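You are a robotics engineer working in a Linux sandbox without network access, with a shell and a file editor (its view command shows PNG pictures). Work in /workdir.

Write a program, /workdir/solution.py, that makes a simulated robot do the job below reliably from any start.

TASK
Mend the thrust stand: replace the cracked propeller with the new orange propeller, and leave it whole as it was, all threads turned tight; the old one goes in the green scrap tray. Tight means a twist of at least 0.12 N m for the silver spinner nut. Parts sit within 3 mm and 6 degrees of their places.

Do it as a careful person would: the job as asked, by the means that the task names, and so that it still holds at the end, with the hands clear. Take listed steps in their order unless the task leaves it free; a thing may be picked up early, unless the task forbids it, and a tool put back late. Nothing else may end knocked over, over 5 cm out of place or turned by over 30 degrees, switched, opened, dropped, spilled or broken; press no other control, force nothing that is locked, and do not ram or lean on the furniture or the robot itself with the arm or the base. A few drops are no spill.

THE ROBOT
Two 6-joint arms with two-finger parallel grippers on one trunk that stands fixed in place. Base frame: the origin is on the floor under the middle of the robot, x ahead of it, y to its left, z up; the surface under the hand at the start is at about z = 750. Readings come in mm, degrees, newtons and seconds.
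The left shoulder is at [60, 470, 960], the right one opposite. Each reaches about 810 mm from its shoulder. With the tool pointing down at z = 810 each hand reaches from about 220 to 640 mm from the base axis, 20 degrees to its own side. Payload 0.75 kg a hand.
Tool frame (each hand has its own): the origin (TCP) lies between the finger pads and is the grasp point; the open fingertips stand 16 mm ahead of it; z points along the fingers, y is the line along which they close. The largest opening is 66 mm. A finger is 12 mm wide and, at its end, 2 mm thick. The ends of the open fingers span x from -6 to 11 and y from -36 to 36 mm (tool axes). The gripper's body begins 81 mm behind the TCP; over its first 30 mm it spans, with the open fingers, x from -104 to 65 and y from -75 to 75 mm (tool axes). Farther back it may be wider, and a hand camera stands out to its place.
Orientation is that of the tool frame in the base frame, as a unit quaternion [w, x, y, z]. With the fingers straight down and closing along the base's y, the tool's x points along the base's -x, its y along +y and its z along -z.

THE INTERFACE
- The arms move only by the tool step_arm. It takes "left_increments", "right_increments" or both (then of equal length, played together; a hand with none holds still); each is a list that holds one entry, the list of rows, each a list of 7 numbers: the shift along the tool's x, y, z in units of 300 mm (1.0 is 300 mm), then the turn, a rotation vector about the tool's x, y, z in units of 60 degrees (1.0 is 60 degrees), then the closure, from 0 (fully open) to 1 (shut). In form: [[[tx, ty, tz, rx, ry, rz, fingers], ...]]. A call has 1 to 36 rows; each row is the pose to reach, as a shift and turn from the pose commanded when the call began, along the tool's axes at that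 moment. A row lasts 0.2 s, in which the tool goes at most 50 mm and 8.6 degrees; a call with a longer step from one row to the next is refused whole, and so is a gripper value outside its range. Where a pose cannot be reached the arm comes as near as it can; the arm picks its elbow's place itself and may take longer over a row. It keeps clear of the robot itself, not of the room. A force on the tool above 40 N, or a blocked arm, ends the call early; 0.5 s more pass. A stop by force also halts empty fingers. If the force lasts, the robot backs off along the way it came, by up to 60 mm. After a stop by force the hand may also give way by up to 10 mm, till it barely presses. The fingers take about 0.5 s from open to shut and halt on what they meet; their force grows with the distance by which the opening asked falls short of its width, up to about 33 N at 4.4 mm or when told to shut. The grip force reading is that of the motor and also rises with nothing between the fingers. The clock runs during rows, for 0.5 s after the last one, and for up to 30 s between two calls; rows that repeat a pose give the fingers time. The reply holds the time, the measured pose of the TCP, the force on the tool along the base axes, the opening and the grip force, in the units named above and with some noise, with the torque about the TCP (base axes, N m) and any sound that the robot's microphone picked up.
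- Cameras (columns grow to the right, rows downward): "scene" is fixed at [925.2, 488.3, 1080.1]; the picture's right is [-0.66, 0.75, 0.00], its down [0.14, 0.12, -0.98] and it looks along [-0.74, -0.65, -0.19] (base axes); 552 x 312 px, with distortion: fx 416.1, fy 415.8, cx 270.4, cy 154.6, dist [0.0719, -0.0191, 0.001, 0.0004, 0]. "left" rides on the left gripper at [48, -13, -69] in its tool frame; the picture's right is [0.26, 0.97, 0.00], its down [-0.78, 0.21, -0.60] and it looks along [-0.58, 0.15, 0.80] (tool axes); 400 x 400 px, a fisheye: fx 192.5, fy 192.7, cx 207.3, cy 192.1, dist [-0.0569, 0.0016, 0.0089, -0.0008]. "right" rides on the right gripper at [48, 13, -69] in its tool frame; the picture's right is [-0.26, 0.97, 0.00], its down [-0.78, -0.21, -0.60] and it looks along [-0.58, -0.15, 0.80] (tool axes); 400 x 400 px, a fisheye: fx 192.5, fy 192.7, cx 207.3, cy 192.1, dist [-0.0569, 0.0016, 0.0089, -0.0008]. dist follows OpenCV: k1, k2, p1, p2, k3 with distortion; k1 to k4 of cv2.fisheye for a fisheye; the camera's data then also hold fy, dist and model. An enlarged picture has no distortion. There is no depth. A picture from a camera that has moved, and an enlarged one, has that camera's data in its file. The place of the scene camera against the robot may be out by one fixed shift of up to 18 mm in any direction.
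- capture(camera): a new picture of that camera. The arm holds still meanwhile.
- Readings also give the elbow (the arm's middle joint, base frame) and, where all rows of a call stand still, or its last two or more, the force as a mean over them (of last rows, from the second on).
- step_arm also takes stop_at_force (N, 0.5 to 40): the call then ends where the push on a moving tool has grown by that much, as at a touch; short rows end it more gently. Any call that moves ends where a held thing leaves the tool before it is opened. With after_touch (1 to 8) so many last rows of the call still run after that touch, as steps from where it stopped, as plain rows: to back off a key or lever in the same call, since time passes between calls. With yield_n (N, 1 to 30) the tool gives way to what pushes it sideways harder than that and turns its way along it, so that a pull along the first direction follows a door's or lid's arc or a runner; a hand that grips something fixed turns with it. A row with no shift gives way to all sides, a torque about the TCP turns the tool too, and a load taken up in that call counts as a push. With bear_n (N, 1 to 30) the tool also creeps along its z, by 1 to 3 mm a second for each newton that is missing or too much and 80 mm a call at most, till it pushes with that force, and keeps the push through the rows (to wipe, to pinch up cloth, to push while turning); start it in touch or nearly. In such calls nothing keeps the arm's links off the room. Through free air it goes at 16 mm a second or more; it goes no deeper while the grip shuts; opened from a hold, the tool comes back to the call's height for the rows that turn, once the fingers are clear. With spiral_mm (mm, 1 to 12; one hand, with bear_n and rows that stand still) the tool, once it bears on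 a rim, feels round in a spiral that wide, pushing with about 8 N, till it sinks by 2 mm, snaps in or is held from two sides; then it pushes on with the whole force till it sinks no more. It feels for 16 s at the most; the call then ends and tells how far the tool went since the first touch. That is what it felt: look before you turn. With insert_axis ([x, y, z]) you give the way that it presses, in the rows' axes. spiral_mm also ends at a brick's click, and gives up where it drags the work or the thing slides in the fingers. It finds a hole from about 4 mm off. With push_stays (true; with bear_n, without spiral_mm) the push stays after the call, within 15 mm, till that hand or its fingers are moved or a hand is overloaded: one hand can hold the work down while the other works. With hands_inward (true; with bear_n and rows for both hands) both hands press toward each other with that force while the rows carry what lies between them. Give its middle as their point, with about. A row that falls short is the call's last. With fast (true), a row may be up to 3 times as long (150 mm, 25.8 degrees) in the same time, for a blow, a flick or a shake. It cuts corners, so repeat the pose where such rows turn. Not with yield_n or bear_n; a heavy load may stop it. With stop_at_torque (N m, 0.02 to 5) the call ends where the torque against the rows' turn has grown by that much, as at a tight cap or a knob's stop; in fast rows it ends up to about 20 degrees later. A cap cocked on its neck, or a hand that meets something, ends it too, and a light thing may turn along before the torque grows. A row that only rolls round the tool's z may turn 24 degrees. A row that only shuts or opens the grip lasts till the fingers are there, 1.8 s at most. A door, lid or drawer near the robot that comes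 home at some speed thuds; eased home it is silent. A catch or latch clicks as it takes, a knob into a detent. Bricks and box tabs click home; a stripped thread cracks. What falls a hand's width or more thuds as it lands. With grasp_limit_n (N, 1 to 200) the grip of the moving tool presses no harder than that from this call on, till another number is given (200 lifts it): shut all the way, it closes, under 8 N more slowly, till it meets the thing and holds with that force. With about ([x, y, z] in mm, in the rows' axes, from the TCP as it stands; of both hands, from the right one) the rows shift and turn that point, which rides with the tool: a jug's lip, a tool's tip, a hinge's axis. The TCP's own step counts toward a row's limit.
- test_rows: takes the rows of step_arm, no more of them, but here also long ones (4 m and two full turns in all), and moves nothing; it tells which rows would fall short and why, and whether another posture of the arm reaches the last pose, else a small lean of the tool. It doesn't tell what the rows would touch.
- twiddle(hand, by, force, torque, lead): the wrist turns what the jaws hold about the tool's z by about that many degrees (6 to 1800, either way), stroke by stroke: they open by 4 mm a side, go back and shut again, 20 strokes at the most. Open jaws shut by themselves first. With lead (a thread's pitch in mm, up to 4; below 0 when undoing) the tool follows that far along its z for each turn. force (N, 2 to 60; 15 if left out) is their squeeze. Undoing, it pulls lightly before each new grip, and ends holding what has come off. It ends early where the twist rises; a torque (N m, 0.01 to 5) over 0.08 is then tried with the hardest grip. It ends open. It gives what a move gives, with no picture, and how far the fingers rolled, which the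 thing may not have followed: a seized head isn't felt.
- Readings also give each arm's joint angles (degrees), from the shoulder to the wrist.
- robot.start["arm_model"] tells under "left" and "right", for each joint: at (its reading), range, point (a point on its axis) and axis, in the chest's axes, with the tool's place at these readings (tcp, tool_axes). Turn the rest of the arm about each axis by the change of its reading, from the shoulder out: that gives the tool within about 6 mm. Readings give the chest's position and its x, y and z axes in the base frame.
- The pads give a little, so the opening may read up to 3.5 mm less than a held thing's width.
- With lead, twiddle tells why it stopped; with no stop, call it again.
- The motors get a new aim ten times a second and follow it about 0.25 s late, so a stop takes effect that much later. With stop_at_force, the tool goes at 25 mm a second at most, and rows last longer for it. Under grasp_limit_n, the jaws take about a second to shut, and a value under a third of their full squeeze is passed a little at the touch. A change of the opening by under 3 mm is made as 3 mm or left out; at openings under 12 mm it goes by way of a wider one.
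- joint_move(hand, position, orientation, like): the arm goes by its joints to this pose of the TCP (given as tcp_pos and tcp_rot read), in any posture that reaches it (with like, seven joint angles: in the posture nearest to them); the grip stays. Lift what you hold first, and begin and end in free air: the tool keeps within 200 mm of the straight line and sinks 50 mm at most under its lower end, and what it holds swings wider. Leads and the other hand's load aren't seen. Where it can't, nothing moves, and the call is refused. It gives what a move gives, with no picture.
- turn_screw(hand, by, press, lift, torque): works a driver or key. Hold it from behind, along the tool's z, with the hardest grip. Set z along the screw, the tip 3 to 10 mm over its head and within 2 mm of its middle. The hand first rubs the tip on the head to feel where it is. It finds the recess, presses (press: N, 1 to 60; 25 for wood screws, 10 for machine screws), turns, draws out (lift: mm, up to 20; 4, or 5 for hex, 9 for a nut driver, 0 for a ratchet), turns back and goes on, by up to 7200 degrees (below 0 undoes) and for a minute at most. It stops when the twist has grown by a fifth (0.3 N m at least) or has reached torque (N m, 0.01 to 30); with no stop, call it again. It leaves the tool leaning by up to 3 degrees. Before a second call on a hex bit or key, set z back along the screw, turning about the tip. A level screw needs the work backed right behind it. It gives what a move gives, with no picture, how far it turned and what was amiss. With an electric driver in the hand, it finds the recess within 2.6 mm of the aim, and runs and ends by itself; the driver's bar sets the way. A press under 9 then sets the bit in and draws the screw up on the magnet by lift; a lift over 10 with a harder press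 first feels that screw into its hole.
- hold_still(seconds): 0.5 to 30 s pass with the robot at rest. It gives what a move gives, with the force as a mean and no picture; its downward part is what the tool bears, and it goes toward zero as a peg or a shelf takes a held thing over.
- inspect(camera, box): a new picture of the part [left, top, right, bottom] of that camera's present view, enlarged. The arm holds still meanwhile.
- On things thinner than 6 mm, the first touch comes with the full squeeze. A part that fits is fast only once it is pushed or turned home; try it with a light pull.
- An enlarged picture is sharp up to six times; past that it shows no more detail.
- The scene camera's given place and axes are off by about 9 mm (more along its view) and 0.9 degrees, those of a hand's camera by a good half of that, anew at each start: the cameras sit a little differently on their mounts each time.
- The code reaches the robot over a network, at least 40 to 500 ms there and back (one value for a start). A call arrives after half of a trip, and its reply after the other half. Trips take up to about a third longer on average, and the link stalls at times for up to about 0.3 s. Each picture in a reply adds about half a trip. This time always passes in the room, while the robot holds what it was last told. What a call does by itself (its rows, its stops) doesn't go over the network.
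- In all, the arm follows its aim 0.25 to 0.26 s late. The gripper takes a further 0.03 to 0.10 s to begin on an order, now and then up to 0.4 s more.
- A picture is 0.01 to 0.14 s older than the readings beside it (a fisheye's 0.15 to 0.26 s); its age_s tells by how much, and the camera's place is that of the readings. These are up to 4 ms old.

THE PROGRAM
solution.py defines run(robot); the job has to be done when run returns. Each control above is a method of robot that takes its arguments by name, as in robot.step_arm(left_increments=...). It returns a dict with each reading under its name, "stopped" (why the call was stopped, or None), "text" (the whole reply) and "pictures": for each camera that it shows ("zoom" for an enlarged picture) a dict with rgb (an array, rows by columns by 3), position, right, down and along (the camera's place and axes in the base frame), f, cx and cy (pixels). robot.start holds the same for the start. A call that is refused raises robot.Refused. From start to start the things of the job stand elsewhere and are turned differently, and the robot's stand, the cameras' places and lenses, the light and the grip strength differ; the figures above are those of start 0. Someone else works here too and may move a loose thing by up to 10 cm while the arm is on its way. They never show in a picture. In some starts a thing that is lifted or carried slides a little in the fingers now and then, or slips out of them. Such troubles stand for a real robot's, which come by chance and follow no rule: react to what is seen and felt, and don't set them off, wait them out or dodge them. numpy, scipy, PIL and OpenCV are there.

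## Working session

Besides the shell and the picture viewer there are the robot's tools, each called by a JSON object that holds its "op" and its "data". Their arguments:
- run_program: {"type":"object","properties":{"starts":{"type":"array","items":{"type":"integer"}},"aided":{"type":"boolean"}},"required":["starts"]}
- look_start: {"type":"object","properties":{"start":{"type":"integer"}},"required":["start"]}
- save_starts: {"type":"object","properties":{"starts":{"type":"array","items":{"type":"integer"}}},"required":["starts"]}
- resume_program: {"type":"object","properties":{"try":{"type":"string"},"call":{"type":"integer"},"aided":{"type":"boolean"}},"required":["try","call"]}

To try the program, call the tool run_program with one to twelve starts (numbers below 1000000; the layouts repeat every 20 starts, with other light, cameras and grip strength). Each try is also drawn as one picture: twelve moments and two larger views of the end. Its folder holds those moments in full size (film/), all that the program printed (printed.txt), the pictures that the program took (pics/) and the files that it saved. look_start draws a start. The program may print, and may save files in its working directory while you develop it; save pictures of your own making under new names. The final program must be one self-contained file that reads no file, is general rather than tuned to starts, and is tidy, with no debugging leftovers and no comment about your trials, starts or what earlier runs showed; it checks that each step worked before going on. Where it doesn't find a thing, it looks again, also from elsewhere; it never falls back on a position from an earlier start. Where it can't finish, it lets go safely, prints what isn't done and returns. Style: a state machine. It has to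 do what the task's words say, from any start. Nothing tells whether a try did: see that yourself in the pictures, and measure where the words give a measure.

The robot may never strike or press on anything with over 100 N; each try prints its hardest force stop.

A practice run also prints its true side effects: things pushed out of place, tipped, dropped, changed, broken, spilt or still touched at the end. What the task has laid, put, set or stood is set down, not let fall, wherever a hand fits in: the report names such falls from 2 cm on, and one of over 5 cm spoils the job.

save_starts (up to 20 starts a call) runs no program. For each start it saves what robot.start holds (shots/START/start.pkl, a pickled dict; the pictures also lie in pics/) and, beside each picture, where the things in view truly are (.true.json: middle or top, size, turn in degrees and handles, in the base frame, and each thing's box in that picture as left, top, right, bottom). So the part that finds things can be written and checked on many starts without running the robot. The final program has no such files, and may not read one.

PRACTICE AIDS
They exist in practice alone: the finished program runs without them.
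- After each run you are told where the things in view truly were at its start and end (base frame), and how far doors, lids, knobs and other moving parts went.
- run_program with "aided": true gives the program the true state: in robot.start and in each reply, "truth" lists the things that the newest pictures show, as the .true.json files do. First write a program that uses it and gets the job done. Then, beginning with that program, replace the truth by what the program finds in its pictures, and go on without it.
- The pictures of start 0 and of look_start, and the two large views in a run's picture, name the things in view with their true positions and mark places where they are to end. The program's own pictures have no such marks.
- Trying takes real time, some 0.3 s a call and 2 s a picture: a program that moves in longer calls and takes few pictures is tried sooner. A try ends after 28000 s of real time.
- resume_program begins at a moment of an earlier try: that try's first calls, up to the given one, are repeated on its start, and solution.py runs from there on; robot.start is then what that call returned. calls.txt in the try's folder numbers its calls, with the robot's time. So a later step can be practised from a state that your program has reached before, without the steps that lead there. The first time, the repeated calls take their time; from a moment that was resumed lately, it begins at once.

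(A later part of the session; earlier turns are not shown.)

```bash
cd /workdir && ls && ls src && cat build.sh && cat v.sh && cat src/x7.py && cat src/dev.py && wc -l src/*.py
```

```text
an1.py
an10.py
an11.py
an12.py
an13.py
an14.py
an15.py
an16.py
an17.py
an18.py
an19.py
an2.py
an20.py
an21.py
an22.py
an23.py
an24.py
an25.py
an26.py
an27.py
an3.py
an4.py
an5.py
an6.py
an7.py
an8.py
an9.py
build.sh
ed.py
keep.py
lib0.py
mont.py
pics
runs
shots
solution.py
src
src_v1
src_v2
src_v3
start0
survey.py
t1.py
tmp
tools.py
v.sh
vis0.py
a_geom.py
b_view.py
c2_find.py
c_shapes.py
d_arm.py
dev.py
e_bench.py
f_job.py
x0.py
x1.py
x2.py
x3.py
x4.py
x5.py
x6.py
x7.py
#!/bin/bash
cd /workdir/src; cat a_geom.py b_view.py c_shapes.py c2_find.py d_arm.py e_bench.py f_job.py "$@" dev.py > ../solution.py; cd ..; python3 -c "import solution"
#!/bin/bash
# brief view of a run's notes
grep -v "    #\|settle\|slide\|T#\|^see_stand\|^match\|^fit_part\|  turn\|^held\|^GOAL" runs/$1/notes.txt | cut -c1-${2:-130}


# dev: let the parts fall once in a carry
_DROP={'spinner nut':1,'thrust washer':0,'cracked propeller':0,'new propeller':0}
_travel=Worker.travel
def _travel2(self,arm,goal):
    if arm.held and _DROP.get(arm.held.name,0)>0:
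        _DROP[arm.held.name]-=1
        self.rise(arm); way=difference(goal,arm.pose); way[2]=0; way[3:]=0
        arm.move(displaced(arm.pose,way*_SHARE)); note('DROP',arm.held.name,arm.pose[:3,3])
        arm.set_fingers(40); arm.set_fingers(0); raise Mishap('dropped')
    _travel(self,arm,goal)
Worker.travel=_travel2
_SHARE=0.8


# ---- development only
import pickle as _pickle, traceback as _tb
_OUT=[]
_KEPT=[]
def note(*a,keep=None):
    if keep is not None: _KEPT.append((len(_OUT),keep,list(keep[0].screens)))
    _OUT.append(' '.join(np.array2string(x,precision=2,suppress_small=True,max_line_width=250) if isinstance(x,np.ndarray) else '%.2f'%x if isinstance(x,(float,np.floating)) else str(x) for x in a))
_SHORT={'new orange propeller':'new','blue thrust washer':'washer','silver spinner nut':'nut','cracked propeller':'old','thrust stand':'stand','propeller peg':'peg','green scrap tray':'tray'}
class _Rec:
    def __init__(s,r):
        s._r=r; s.start=r.start; s.Refused=r.Refused; s.calls=[]; s.old={}; s._t(r.start)
    def _t(s,rep):
        tr={_SHORT[t['name']]:(*[int(c) for c in t['centre']],int(t['yaw']),t['tilt']) for t in rep.get('truth') or [] if 'centre' in t and t['name'] in _SHORT}
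        ch={k:v for k,v in tr.items() if s.old.get(k)!=v}; s.old.update(tr)
        if ch: note('    T#%d'%len(s.calls),*[f'{k}:{v}' for k,v in ch.items()])
    def __getattr__(s,n):
        def f(**k):
            try: rep=getattr(s._r,n)(**k)
            except s.Refused as e:
                s.calls.append((n,k,('refused',str(e)))); note('REFUSED',n,str(e)); raise
            s.calls.append((n,k,rep)); s._t(rep)
            extra=[l for l in rep['text'].split('\n') if not any(w in l.split(':')[0] for w in ('time_s','mean force','_tcp_','_force','_torque','_opening','_joint angles','_elbow','joints allow','chest ','times; it has','taken','truth'))]
            if n=='step_arm' and (extra or rep.get('stopped')):
                h='left' if 'left_increments' in k else 'right'
                note('!#%d'%len(s.calls),rep.get('stopped'),extra,rep.get(h+'_tcp_pos'),'F',rep.get(h+'_force'),'open',rep.get(h+'_opening'))
            if rep.get('pictures') and n!='step_arm': note('    #%d'%len(s.calls),n,k.get('camera'))
            return rep
        return f
_main=run
def run(robot):
    r=_Rec(robot)
    try: _main(r)
    except Exception:
        note(_tb.format_exc()); print(_tb.format_exc()[-300:])
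    finally:
        _pickle.dump((r.start,r.calls),open('log.pkl','wb')); open('notes.txt','w').write('\n'.join(_OUT)+'\n')
  115 src/a_geom.py
  242 src/b_view.py
  122 src/c2_find.py
  145 src/c_shapes.py
  284 src/d_arm.py
   38 src/dev.py
  262 src/e_bench.py
  635 src/f_job.py
   24 src/x0.py
   27 src/x1.py
   51 src/x2.py
   21 src/x3.py
   19 src/x4.py
   34 src/x5.py
   40 src/x6.py
   14 src/x7.py
 2073 total
```

```bash
cd /workdir && cat src/f_job.py
```

```text
# ---------------------------------------------------------------- moving the parts

SEARCH = ((0, 0), (0, 110), (0, -110), (100, 0), (-70, 0), (60, 220), (60, -220), (-60, 220), (-60, -220))
TWIST_WANTED, TWIST_ENOUGH = 0.27, 0.16


class Worker:
    """What the two arms can do at the bench. A step that doesn't work raises Mishap."""

    def __init__(self, robot):
        self.arms = [Arm(robot, side) for side in ("left", "right")]
        self.bench = Bench()
        self.blades = None

    # Going about

    def rise(self, arm):
        if arm.pose[2, 3] < TRAVEL_Z - 5:
            arm.move(raised(arm, arm.pose))

    def go(self, arm, goal):
        """Up, across and down to a pose."""
        way = difference(goal, arm.pose)
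        if length(way[:2]) > 30 or length(way[3:]) > 20:
            self.rise(arm)
            if length(way[3:]) > min(arm.roll_room(-1), arm.roll_room(1)):
                arm.roll((arm.roll_room(1) - arm.roll_room(-1)) / 2)
            if goal[2, 3] < TRAVEL_Z - 5:
                arm.move(raised(arm, goal))
        arm.move(goal)

    def rest(self, arm):
        self.go(arm, shift(300, 380 * arm.outward, TRAVEL_Z + 55) @ DOWN)

    def travel(self, arm, goal):
        """Go to a pose, or as near as the arm reaches, with the other arm out of the way."""
        other = self.other(arm)
        if other.pose[1, 3] * other.outward < 330:
            self.rest(other)
        self.go(arm, within_reach(arm, goal))

    def other(self, arm):
        return self.arms[arm is self.arms[0]]

    def holder(self):
        return next((arm for arm in self.arms if arm.held), None)

    def nearest_arm(self, point):
        return min(self.arms, key=lambda arm: length(arm.chain.shoulder - point))

    # Looking

    def look_over(self, point, distance=235, across=None):
        """Bring a camera over a point, or near it if that is among the things at the back. Gives the arm."""
        spot = np.array([min(point[0], self.bench.far - 80), np.clip(point[1], -400, 400), BENCH_Z])
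        arm = self.holder() or self.nearest_arm(spot)
        self.travel(arm, viewpoint(arm, spot, distance, across))
        return arm

    def seek(self, name, kind, point, radius, confirm=None, shunned=(), **viewing):
        """Look over a point, and then round it, for a thing. What looks like it is looked at again from above.

        confirm(arm, pose) then gives the result, or None if it is something else after all.
        """
        shunned, far, size = list(shunned), self.bench.far, LOOKS[kind].size
        for offset in SEARCH:
            middle = point + (*offset, 0)
            view = self.look_over(middle, **viewing).look()
            for _ in range(6):
                rough = match(view, kind, middle, radius, shunned, far)
                if rough is None:
                    break
                arm = self.look_over(rough[:3, 3], **viewing)
                found = match(arm.look(), kind, rough[:3, 3], 10 + size / 2, shunned, far)
                if found is not None and confirm:
                    found = confirm(arm, found)
                if found is not None:
                    return found
                shunned.append((rough[:3, 3], 15 + size / 3))
        raise Mishap(f"the {name} is not to be seen")

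    def orient(self, arm):
        """Look down on the stand, to find it afresh and to correct the arm."""
        bench = self.bench
        for distance in (250, 210, 290):
            self.travel(arm, viewpoint(arm, apply(bench.stand, Z * PLATE_TOP), distance))
            rough = match(arm.look(), "stand", bench.stand[:3, 3], 140)
            if rough is not None:
                bench.stand = rough @ turn(Z * 180 * (rough[:3, 0] @ bench.stand[:3, 0] < 0))
            if bench.see_stand(arm) and bench.see_stand(arm):
                return
        raise Mishap("the stand is not to be seen")

    def watch_stand(self, arm, glimpse=False):
        if not self.bench.see_stand(arm, glimpse):
            raise Mishap("the stand is not where it was")

    def find_tray(self):
        """Find the tray afresh. The hand is held across it, so that a propeller in it hides neither end."""
        tray = self.bench.tray
        self.bench.tray = self.seek("tray", "tray", tray[:3, 3], 150, across=heading(tray[:3, 0]))

    def find_part(self, part, radius=130):
        """Find a loose part afresh: where it was, or else round there."""
        bench, floor = self.bench, BENCH_Z + {"peg": PEG_SEAT, "tray": TRAY_FLOOR}.get(part.place, 0)
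        spot = shift(*part.pose[:2, 3], floor) @ turn(Z * heading(part.pose[:3, 0]))
        shunned = [(bench.stand[:3, 3], 100 if part is bench.new and bench.old.place == "stand" else 28)]
        shunned += [(bench.pose_of(other)[:3, 3], 50 if part.kind == other.kind else 15) for other in bench.parts
                    if other is not part and other.pose is not None]
        seen = None
        if all(length(spot[:2, 3] - place[:2]) > distance + 20 for place, distance in shunned):
            seen = bench.identify(self.look_over(spot[:3, 3]), part, spot)
        if seen is None:
            seen = self.seek(part.name, part.kind, spot[:3, 3], radius,
                             lambda arm, rough: bench.identify(arm, part, rough), shunned)
        part.pose = seen
        note("FOUND", part.name, untwist(seen))
        if part.place == "peg":
            bench.peg = level(seen, BENCH_Z)

    def check_held(self, arm):
        if not self.bench.see_held(arm):
            raise Mishap(f"the {arm.held.name} is not seen in the fingers")

    def on_stand(self, arm):
        """The held part's pose in the stand's frame."""
        return inverse(self.bench.stand) @ arm.pose @ arm.held.pose

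    def seen_on_shaft(self, part, arm=None):
        """A part's pose in the stand's frame, if it is seen on the shaft: from where an arm is, or from around."""
        bench = self.bench
        for aside in ([None] if arm else []) + [0, 50, -50]:
            if aside is not None:
                arm = self.nearest_arm(bench.stand[:3, 3])
                arm.set_fingers(PART_OPENING)
                bearing = arm.shoulder_bearing(bench.stand[:3, 3]) + aside
                self.travel(arm, shift(*bench.stand[:2, 3], TRAVEL_Z - 6) @ pointing(bearing, 0))
            self.watch_stand(arm)
            seen = bench.see_part(arm, part, 5)
            if seen is not None and length(seen[:2, 3] - bench.stand[:2, 3]) < 2.5:
                note("ON SHAFT", part.name, untwist(inverse(bench.stand) @ seen))
                return inverse(bench.stand) @ seen
        return None

    def loosely_seated(self, part):
        """A part's pose on the stand when it has just been put over the shaft."""
        return level(self.blades, SEAT[part.kind] + THREAD_LENGTH * (part.kind == "nut"))

    # Choosing

    def plan(self, part, holds, goals):
        """The arm and the hold that best take a part to one of the goals, if there are any.

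        holds is a list of groups of holds; those that come later in it are less welcome.
        """
        pose, boxes, best = self.bench.pose_of(part), self.bench.obstacles(part), (np.inf, None)
        for rank, group in enumerate(holds):
            for arm in self.arms:
                costs = 7.5 * rank + awkwardness(arm, pose @ np.array(group), boxes)
                for index in np.argsort(costs)[:3]:
                    if costs[index] < best[0]:
                        cost = costs[index] + awkwardness(arm, np.array(goals) @ group[index], boxes).min()
                        best = min(best, (cost, (arm, group[index])), key=lambda choice: choice[0])
        note("PLAN", part.name, best[0], best[1] and (best[1][0].side, round(lean_of(-best[1][1][:3, 2])), round(heading(best[1][1][:3, 0]))))
        return best[1]

    def best_goal(self, arm, goals):
        """The goal to which an arm best brings the part that it holds."""
        part = arm.held
        costs = awkwardness(arm, np.array(goals) @ inverse(part.pose), self.bench.obstacles(part))
        note("GOAL", costs.min())
        return goals[costs.argmin()]

    def free_spots(self, part, hold=DOWN):
        """The poses in which a part can be put on the bench beside the stand, from a hold."""
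        boxes, rest = self.bench.obstacles(part), resting(part.kind, hold)
        spots = [self.bench.stand @ shift(x, y) @ turn(Z * 90) for x in (-105, 105, 130) for y in range(-125, 126, 25)]
        spine = np.linspace(-X, X, 9) * part.footprint[0]
        spots = [spot for spot in spots if clearance(spot[None, :3, 3], boxes) > 44
                 and clearance(apply(spot, spine), boxes) > 18]
        poses = [pose @ rest for spot in spots for pose in part.turned_all_ways(spot)]
        if poses and is_lying(rest):
            hands = np.array(poses) @ side_hold(part.kind, TIPPING_LEAN)
            costs = np.min([awkwardness(arm, hands, boxes) for arm in self.arms], axis=0)
            poses = [pose for pose, cost in zip(poses, costs) if cost < costs.min() + 15]
        if not poses:
            raise Mishap(f"there is no room for the {part.name}")
        return poses

    # Handling a part

    def take(self, part, choice):
        """Grip a part with the arm and the hold that were chosen, and lift it. Gives the arm, if the part came up."""
        if choice is None:
            raise Mishap(f"no hand can move the {part.name}")
        bench, (arm, hold), on_stand = self.bench, choice, part.place == "stand"
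        arm.set_fingers(PART_OPENING)
        self.travel(arm, shift(z=45) @ bench.pose_of(part) @ hold)
        for radius in (20, 6):
            if on_stand:
                self.watch_stand(arm)
            elif bench.see_part(arm, part, radius) is None:
                raise Mishap(f"the {part.name} is not where it was")
            arm.move(bench.pose_of(part) @ hold, pace=12.0)
        arm.settle(bench.pose_of(part) @ hold)
        arm.set_fingers(0)
        if not arm.grips(part.kind):
            raise Mishap(f"the fingers missed the {part.name}")
        was, low = (part.place, part.pose), arm.pose
        arm.gripped = inverse(arm.pose) @ bench.pose_of(part)
        arm.held, part.place, part.pose = part, "hand", arm.gripped
        self.check_held(arm)
        if arm.slide(SHAFT_TOP + 8 - self.on_stand(arm)[2, 3] if on_stand else 15, 3.0, 12.0):
            if not on_stand or bench.see_stand(arm, glimpse=True) and self.on_stand(arm)[2, 3] > SHAFT_TOP + 1:
                return arm
        arm.slide(arm.miss(low)[2] - 3)
        self.let_go(arm, *was)
        return None

    def fetch(self, part, goals):
        """Get a part upright into a hand that can bring it to one of the goals. Gives the arm, if the part came up."""
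        if part.place == "hand":
            return self.holder()
        if part.place != "stand":
            self.find_part(part)
            if is_lying(part.pose):
                self.stand_up(part)
        holds = [[top_hold(part.kind, bearing, lean) for bearing in part.yaws] for lean in LEANS]
        choice = self.plan(part, holds, goals)
        if choice is None and part.place == "bench":
            self.park(self.take(part, self.plan(part, holds, self.free_spots(part))))
            choice = self.plan(part, holds, goals)
        return self.take(part, choice)

    def stand_up(self, part):
        """Take a lying part with the hand leaning one way, and put it down with the hand leaning the other.

        If the hand can't lean as the part lies, it first lays the part down another way.
        """
        tipping = side_hold(part.kind, TIPPING_LEAN)
        choice = self.plan(part, [[tipping]], self.free_spots(part, tipping))
        if choice is None:
            holds = [[side_hold(part.kind, lean, roll) for lean in leans for roll in (0, 180)]
                     for leans in ((0,), (-10, 10), (-20, 20))]
            self.park(self.take(part, self.plan(part, holds, self.free_spots(part, holds[0][0]))))
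            choice = self.plan(part, [[tipping]], self.free_spots(part, tipping))
        self.park(self.take(part, choice))

    def let_go(self, arm, place, pose):
        part = arm.held
        arm.set_fingers(2 * RADIUS[part.kind] + 15)
        arm.held, part.place, part.pose = None, place, pose

    def put_down(self, arm, place, goal):
        """Lower the held part till it bears on the bench or the tray's floor, and let go."""
        part = arm.held
        arm.move(shift(z=35) @ goal @ inverse(part.pose), pace=20.0)
        self.bench.see_held(arm)
        hand = goal @ inverse(part.pose)
        arm.move(shift(z=12) @ hand, pace=10.0)
        if arm.slide(-26) or arm.miss(hand)[2] < -10:
            raise Mishap(f"the {part.name} does not come down on the {place}")
        self.let_go(arm, place, level(arm.pose @ part.pose, goal[2, 3]))
        arm.move(shift(z=35) @ arm.pose, pace=12.0)
        if self.bench.see_part(arm, part, 10) is None:
            self.find_part(part)

    def park(self, arm):
        """Put the held part on a spot of the bench that is seen to be free."""
        if arm is None:
            raise Mishap("a part can't be lifted")
        part = arm.held
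        for _ in range(6):
            goal = self.best_goal(arm, self.free_spots(part, inverse(part.pose)))
            spot = level_point(goal[:3, 3])
            self.travel(arm, shift(z=110) @ goal @ inverse(part.pose))
            busy = clutter(arm.look(box_corners(shift(*spot), (30, 30), 0), 2), spot)
            note("clutter", busy, spot - self.bench.stand[:3, 3])
            if busy < 0.3:
                return self.put_down(arm, "bench", goal)
            self.bench.cluttered.append(spot)
        raise Mishap(f"there is no room for the {part.name}")

    def set_aside(self, part):
        """Take a part off the stand and park it. Tells whether it came off."""
        if part.place in ("stand", "hand"):
            arm = self.fetch(part, self.free_spots(part))
            if arm is None:
                return False
            self.park(arm)
        else:
            self.find_part(part)
        return True

    def feel_for_shaft(self, arm, yaw):
        """Lower the held part onto the shaft's tip, at the likeliest place not yet ruled out, till it goes over it."""
        bench, part = self.bench, arm.held

        def over_tip(gap, offset=(0, 0)):
            return bench.stand @ shift(*offset, SHAFT_TOP + gap) @ turn(Z * yaw) @ inverse(part.pose)

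        offsets = grid(2.4, 0.3)
        odds = np.exp(-length(offsets) ** 2)
        hits = np.exp(-length(offsets[:, None] - offsets) ** 2 / 2)
        drift = np.zeros(2)
        self.travel(arm, over_tip(30) @ shift(y=-25 * np.sign(arm.mount[1, 3])))
        self.watch_stand(arm)
        self.check_held(arm)
        arm.move(over_tip(22))
        for _ in range(14):
            offset = offsets[np.argmax(hits @ odds)]
            arm.move(over_tip(5, offset - drift), pace=10.0)
            self.watch_stand(arm, glimpse=True)
            self.check_held(arm)
            arm.settle(over_tip(0, offset - drift), 0.4, 1.5, hover=3.5)
            arm.slide(SHAFT_TOP - 6 - self.on_stand(arm)[2, 3], 2.0, 7.0, swing=True)
            reached = self.on_stand(arm)[:3, 3]
            met = apply(inverse(bench.stand) @ arm.stopped_at, part.pose[:3, 3])[:2]
            note("PECK", part.name, offset, "met", met, "reached", reached, turn_of(self.on_stand(arm)))
            if reached[2] < SHAFT_TOP - 1.6 and length(reached[:2]) < 3:
                return
            drift += 0.5 * (met - offset)
            odds *= 0.1 + ramp(length(offsets - met), 0.6, 1.4)
            arm.slide(SHAFT_TOP + 5 - reached[2], 3.0)
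        raise Mishap(f"the {part.name} does not go over the shaft")

    def sits_right(self, part, seen, seat):
        askew = abs(wrapped(heading(seen[:3, 0]) - heading(seat[:3, 0]), 180))
        return abs(seen[2, 3] - seat[2, 3]) < 3 and (askew < 4 or part.kind != "propeller")

    def mount(self, part):
        """Put a part over the shaft, lower it as far as it goes, and see that it sits there."""
        bench, seat, arm = self.bench, self.loosely_seated(part), None
        if part.place != "stand":
            arm = self.fetch(part, part.turned_all_ways(bench.stand @ seat))
            if arm is None:
                raise Mishap(f"the {part.name} can't be lifted")
            pose = inverse(bench.stand) @ self.best_goal(arm, part.turned_all_ways(bench.stand @ seat))
            self.feel_for_shaft(arm, heading(pose[:3, 0]))
            if arm.slide(seat[2, 3] - 8 - self.on_stand(arm)[2, 3], force=7.0):
                raise Mishap(f"the {part.name} meets no seat")
            note("SEAT", untwist(self.on_stand(arm)))
            self.let_go(arm, "stand", pose)
        seen = self.seen_on_shaft(part, arm)
        if seen is None:
            part.place, part.pose = "bench", bench.stand
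            raise Mishap(f"the {part.name} is not on the shaft")
        if not self.sits_right(part, seen, seat):
            part.pose = level(seen, max(seen[2, 3], seat[2, 3]))
            self.set_aside(part)
            raise Mishap(f"the {part.name} did not sit right")

    # Turning the nut

    def nut_hold(self, bearing):
        """The hand's pose that grips the nut on the stand, with the camera toward a bearing."""
        return shift(*self.bench.pose_of(self.bench.nut)[:3, 3]) @ top_hold("nut", bearing)

    def straddle_nut(self):
        """Bring the open fingers of the nearer arm down on both sides of the nut."""
        arm = self.nearest_arm(self.bench.stand[:3, 3])
        bearing = arm.shoulder_bearing(self.bench.stand[:3, 3])
        arm.set_fingers(PART_OPENING)
        self.travel(arm, shift(z=36) @ self.nut_hold(bearing))
        self.watch_stand(arm)
        arm.move(self.nut_hold(bearing), pace=12.0)
        return arm

    def grip_nut(self, arm, sign):
        """Open the fingers, wind the wrist back for a stroke this way, and shut them on the nut's middle."""
        arm.set_fingers(PART_OPENING)
        arm.roll(-sign * arm.roll_room(-sign))
        self.watch_stand(arm)
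        arm.settle(self.nut_hold(heading(arm.pose[:3, 0])))
        arm.set_fingers(0)
        if not arm.grips("nut"):
            raise Mishap("the fingers missed the nut")

    def turn_nut(self, arm, by, **options):
        """Turn the gripped nut, and keep count of its height. Tells how far it turned."""
        nut, turned = self.bench.nut, arm.roll(by, **options)
        nut.pose = shift(z=np.clip(nut.pose[2, 3] - turned / 360 * PITCH, SEAT["nut"], SEAT["nut"] + THREAD_LENGTH))
        note("  turn", by, turned, "torque", arm.torque, arm.force, arm.opening, nut.pose[2, 3])
        if not arm.grips("nut"):
            raise Mishap("the fingers slid off the nut")
        return turned

    def wrist_friction(self, arm):
        """The torque that is read while the empty hand rolls the way that tightens."""
        readings = []
        for _ in range(6):
            arm.roll(2)
            readings.append(arm.torque)
        return np.mean(readings[2:])

    def pull_tight(self, arm, friction):
        """Turn on in small steps till the nut takes the twist wanted. Gives the twist that it took last."""
        twists = [0.0, 0.0]
        for _ in range(20):
            self.turn_nut(arm, 2)
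            twists.append(friction - arm.torque)
            if np.mean(twists[-2:]) > TWIST_WANTED or np.sum(np.greater(twists, TWIST_ENOUGH)) >= 12:
                break
        note("TWISTS", friction, np.array(twists))
        return np.mean(twists[-2:])

    # After a mishap

    def free_hand(self, arm):
        """Stop pushing, let go of what isn't carried, and rise. Gives the part that left the fingers, if one did."""
        arm.relax()
        part, lost = arm.held, None
        if part:
            pose = self.on_stand(arm)
            on_shaft = length(pose[:2, 3]) < 4 and pose[2, 3] < SHAFT_TOP - 1.6
            if not arm.grips(part.kind) or on_shaft and not arm.slide(SEAT["propeller"] - 8 - pose[2, 3]):
                self.let_go(arm, "bench", shift(*level_point((arm.pose @ part.pose)[:3, 3])))
                lost = part
        elif arm.opening < PART_OPENING - 12:
            arm.set_fingers(PART_OPENING)
        self.rise(arm)
        return lost

    def check_shaft_for(self, part):
        """See whether a part that left the fingers over the stand has come down on the shaft."""
        loose = part.pose
        if length(loose[:2, 3] - self.bench.stand[:2, 3]) < 15:
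            part.place, part.pose = "stand", self.loosely_seated(part)
            if self.seen_on_shaft(part) is None:
                part.place, part.pose = "bench", loose


# ---------------------------------------------------------------- the job

STEPS = {"survey": "find the stand, the tray and the new propeller",
         "unscrew": "undo the spinner nut",
         "park_nut": "take the nut off",
         "park_washer": "take the washer off",
         "scrap": "lay the cracked propeller in the tray",
         "fit_propeller": "fit the new propeller",
         "fit_washer": "fit the washer",
         "fit_nut": "fit the nut",
         "tighten": "turn the nut tight",
         "inspect": "check the finished work",
         "clear": "clear the hands"}
MISHAPS_ALLOWED = 14


class Job(Worker):
    """The state machine. Each state is a method that gives the name of the next."""

    def __init__(self, robot):
        super().__init__(robot)
        self.troubles = (Mishap, robot.Refused)
        self.failed = []
        self.lost = None
        self.tight = False

    def work(self):
        state = "survey"
        while state:
            note("=====", state)
            try:
                state = getattr(self, state)()
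            except self.troubles as trouble:
                print(f"{state}: {trouble}")
                note("MISHAP", state, trouble)
                self.failed.append(getattr(trouble, "retry", None) or (state if state in STEPS else self.failed[-1]))
                state = "recover" if len(self.failed) <= MISHAPS_ALLOWED else "give_up"

    def survey(self):
        bench = self.bench
        middle = np.array([400, 0, BENCH_Z])
        for arm in self.arms:
            arm.set_fingers(FULL_OPENING)
            if not arm.calibrate():
                self.travel(arm, viewpoint(arm, middle + Y * 150 * arm.outward, 200 + 10 * len(self.failed)))
                if not arm.calibrate():
                    raise Mishap(f"the {arm.side} camera does not make out its fingers")

        def on_plate(arm, blades):
            plate = match(arm.look(), "stand", level_point(blades[:3, 3]), 25)
            return None if plate is None else (plate, level(inverse(plate) @ blades, SEAT["propeller"]))

        bench.stand, blades = self.seek("stand", "propeller", middle + Z * SEAT["propeller"], 300, on_plate,
                                        distance=330)
        bench.old.pose = seated("propeller") @ turn(Z * heading(blades[:3, 0]))
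        arm = self.nearest_arm(bench.stand[:3, 3])
        self.orient(arm)
        bench.old.pose = self.blades = inverse(bench.stand) @ along_blades(arm.look(), bench.pose_of(bench.old))
        note("BLADES", untwist(self.blades))
        first = bench.stand
        self.orient(self.other(arm))
        agreed = displaced(first, difference(bench.stand, first) / 2)
        note("ARMS DIFFER", difference(bench.stand, first)[[0, 1, 5]])
        bench.place_stand(self.other(arm), agreed)
        self.orient(arm)
        bench.place_stand(arm, agreed)
        middle, bench.far = bench.stand[:3, 3], bench.stand[0, 3] + 200
        bench.tray = self.seek("tray", "tray", middle, 400)
        bench.new.pose = shift(*middle)
        self.find_part(bench.new, 400)
        return "unscrew"

    def unscrew(self):
        self.tight = False
        arm = self.straddle_nut()
        left = 360 * ((SEAT["nut"] + THREAD_LENGTH - self.bench.nut.pose[2, 3]) / PITCH + 0.5)
        while left > 5:
            self.grip_nut(arm, -1)
            left += self.turn_nut(arm, -min(left, arm.roll_room(-1)))
        arm.set_fingers(PART_OPENING)
        return "park_nut"

    def park_nut(self):
        if not self.set_aside(self.bench.nut):
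            self.bench.nut.pose = shift(z=-2 * PITCH) @ self.bench.nut.pose
            raise Mishap("the nut does not come off", "unscrew")
        return "park_washer"

    def park_washer(self):
        if not self.set_aside(self.bench.washer):
            raise Mishap("the washer does not come off")
        return "scrap"

    def scrapped(self):
        """Whether the cracked propeller is seen to lie in the tray."""
        bench = self.bench
        self.find_part(bench.old)
        self.find_tray()
        note("IN TRAY", untwist(inverse(bench.tray) @ bench.old.pose))
        return lies_in_tray(bench.tray, bench.old.pose)

    def scrap(self):
        bench, part = self.bench, self.bench.old
        if part.place in ("stand", "hand") or not self.scrapped():
            arm = self.fetch(part, part.turned_all_ways(bench.tray @ shift(z=TRAY_FLOOR)))
            if arm is None:
                raise Mishap("the cracked propeller can't be lifted")
            self.find_tray()
            goal = self.best_goal(arm, part.turned_all_ways(bench.tray @ shift(z=TRAY_FLOOR)))
            self.travel(arm, shift(z=80) @ goal @ inverse(part.pose))
            self.put_down(arm, "tray", goal)
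            if not self.scrapped():
                raise Mishap("the cracked propeller does not lie in the tray")
        return "clear" if self.tight else "fit_propeller"

    def fit_propeller(self):
        self.mount(self.bench.new)
        return "fit_washer"

    def fit_washer(self):
        self.mount(self.bench.washer)
        return "fit_nut"

    def fit_nut(self):
        self.mount(self.bench.nut)
        return "tighten"

    def tighten(self):
        nut, arm = self.bench.nut, self.straddle_nut()
        friction, turned, self.tight = self.wrist_friction(arm), 0, False
        while not self.tight:
            if turned > 360 * (THREAD_LENGTH / PITCH + 2.5):
                raise Mishap("the nut does not get tight", "unscrew")
            self.grip_nut(arm, 1)
            if nut.pose[2, 3] > SEAT["nut"] + THREAD_LENGTH - PITCH:
                arm.steer(arm.turns_to(shift(z=-2.5) @ arm.pose), free=False)
            stroke = arm.roll_room(1) - 42
            went = self.turn_nut(arm, stroke, pace=9.0, stop_at_torque=0.1)
            turned += max(went, 30)
            if went < stroke - 5 or friction - arm.torque > 0.1:
                self.tight = self.pull_tight(arm, friction) > TWIST_ENOUGH
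        note("TURNED", turned)
        arm.relax()
        arm.set_fingers(PART_OPENING)
        seen = self.seen_on_shaft(nut, arm)
        if seen is None or seen[2, 3] > SEAT["nut"] + 2.8:
            raise Mishap("the nut is not down on its seat", "unscrew")
        return "inspect"

    def inspect(self):
        bench = self.bench
        arm = self.nearest_arm(bench.stand[:3, 3])
        self.orient(arm)
        blades = inverse(bench.stand) @ along_blades(arm.look(), bench.pose_of(bench.new))
        note("BLADES", untwist(blades))
        if not self.sits_right(bench.new, blades, self.blades):
            raise Mishap("the new propeller has turned", "unscrew")
        return "scrap"

    def clear(self):
        for arm in self.arms:
            self.rest(arm)
        return None

    def recover(self):
        """Free the hands, find the stand afresh, and go back to the step that failed."""
        for arm in self.arms:
            self.lost = self.free_hand(arm) or self.lost
        if self.failed[-1] != "survey":
            for arm in self.arms:
                if not arm.held:
                    self.orient(arm)
            arm = self.holder()
            if arm and (self.failed[-2:] == [self.failed[-1]] * 2 or not self.bench.see_held(arm)
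                        or lean_of(-inverse(arm.held.pose)[:3, 2]) > 45):
                self.park(arm)
                self.orient(arm)
            if self.lost:
                self.check_shaft_for(self.lost)
                self.lost = None
        return self.failed[-1]

    def give_up(self):
        """Put down what is held, clear the hands, and tell what is left to do."""
        for arm in self.arms:
            with suppress(*self.troubles):
                self.free_hand(arm)
                if arm.held:
                    self.park(arm)
            with suppress(*self.troubles):
                if arm.held:
                    arm.slide(BENCH_Z - arm.pose[2, 3], 4.0)
                    arm.set_fingers(PART_OPENING)
                self.rest(arm)
        states = list(STEPS)
        print("Not done:", "; ".join(STEPS[state] for state in states[states.index(self.failed[-1]):-1]))
        return None


def run(robot):
    Job(robot).work()
```

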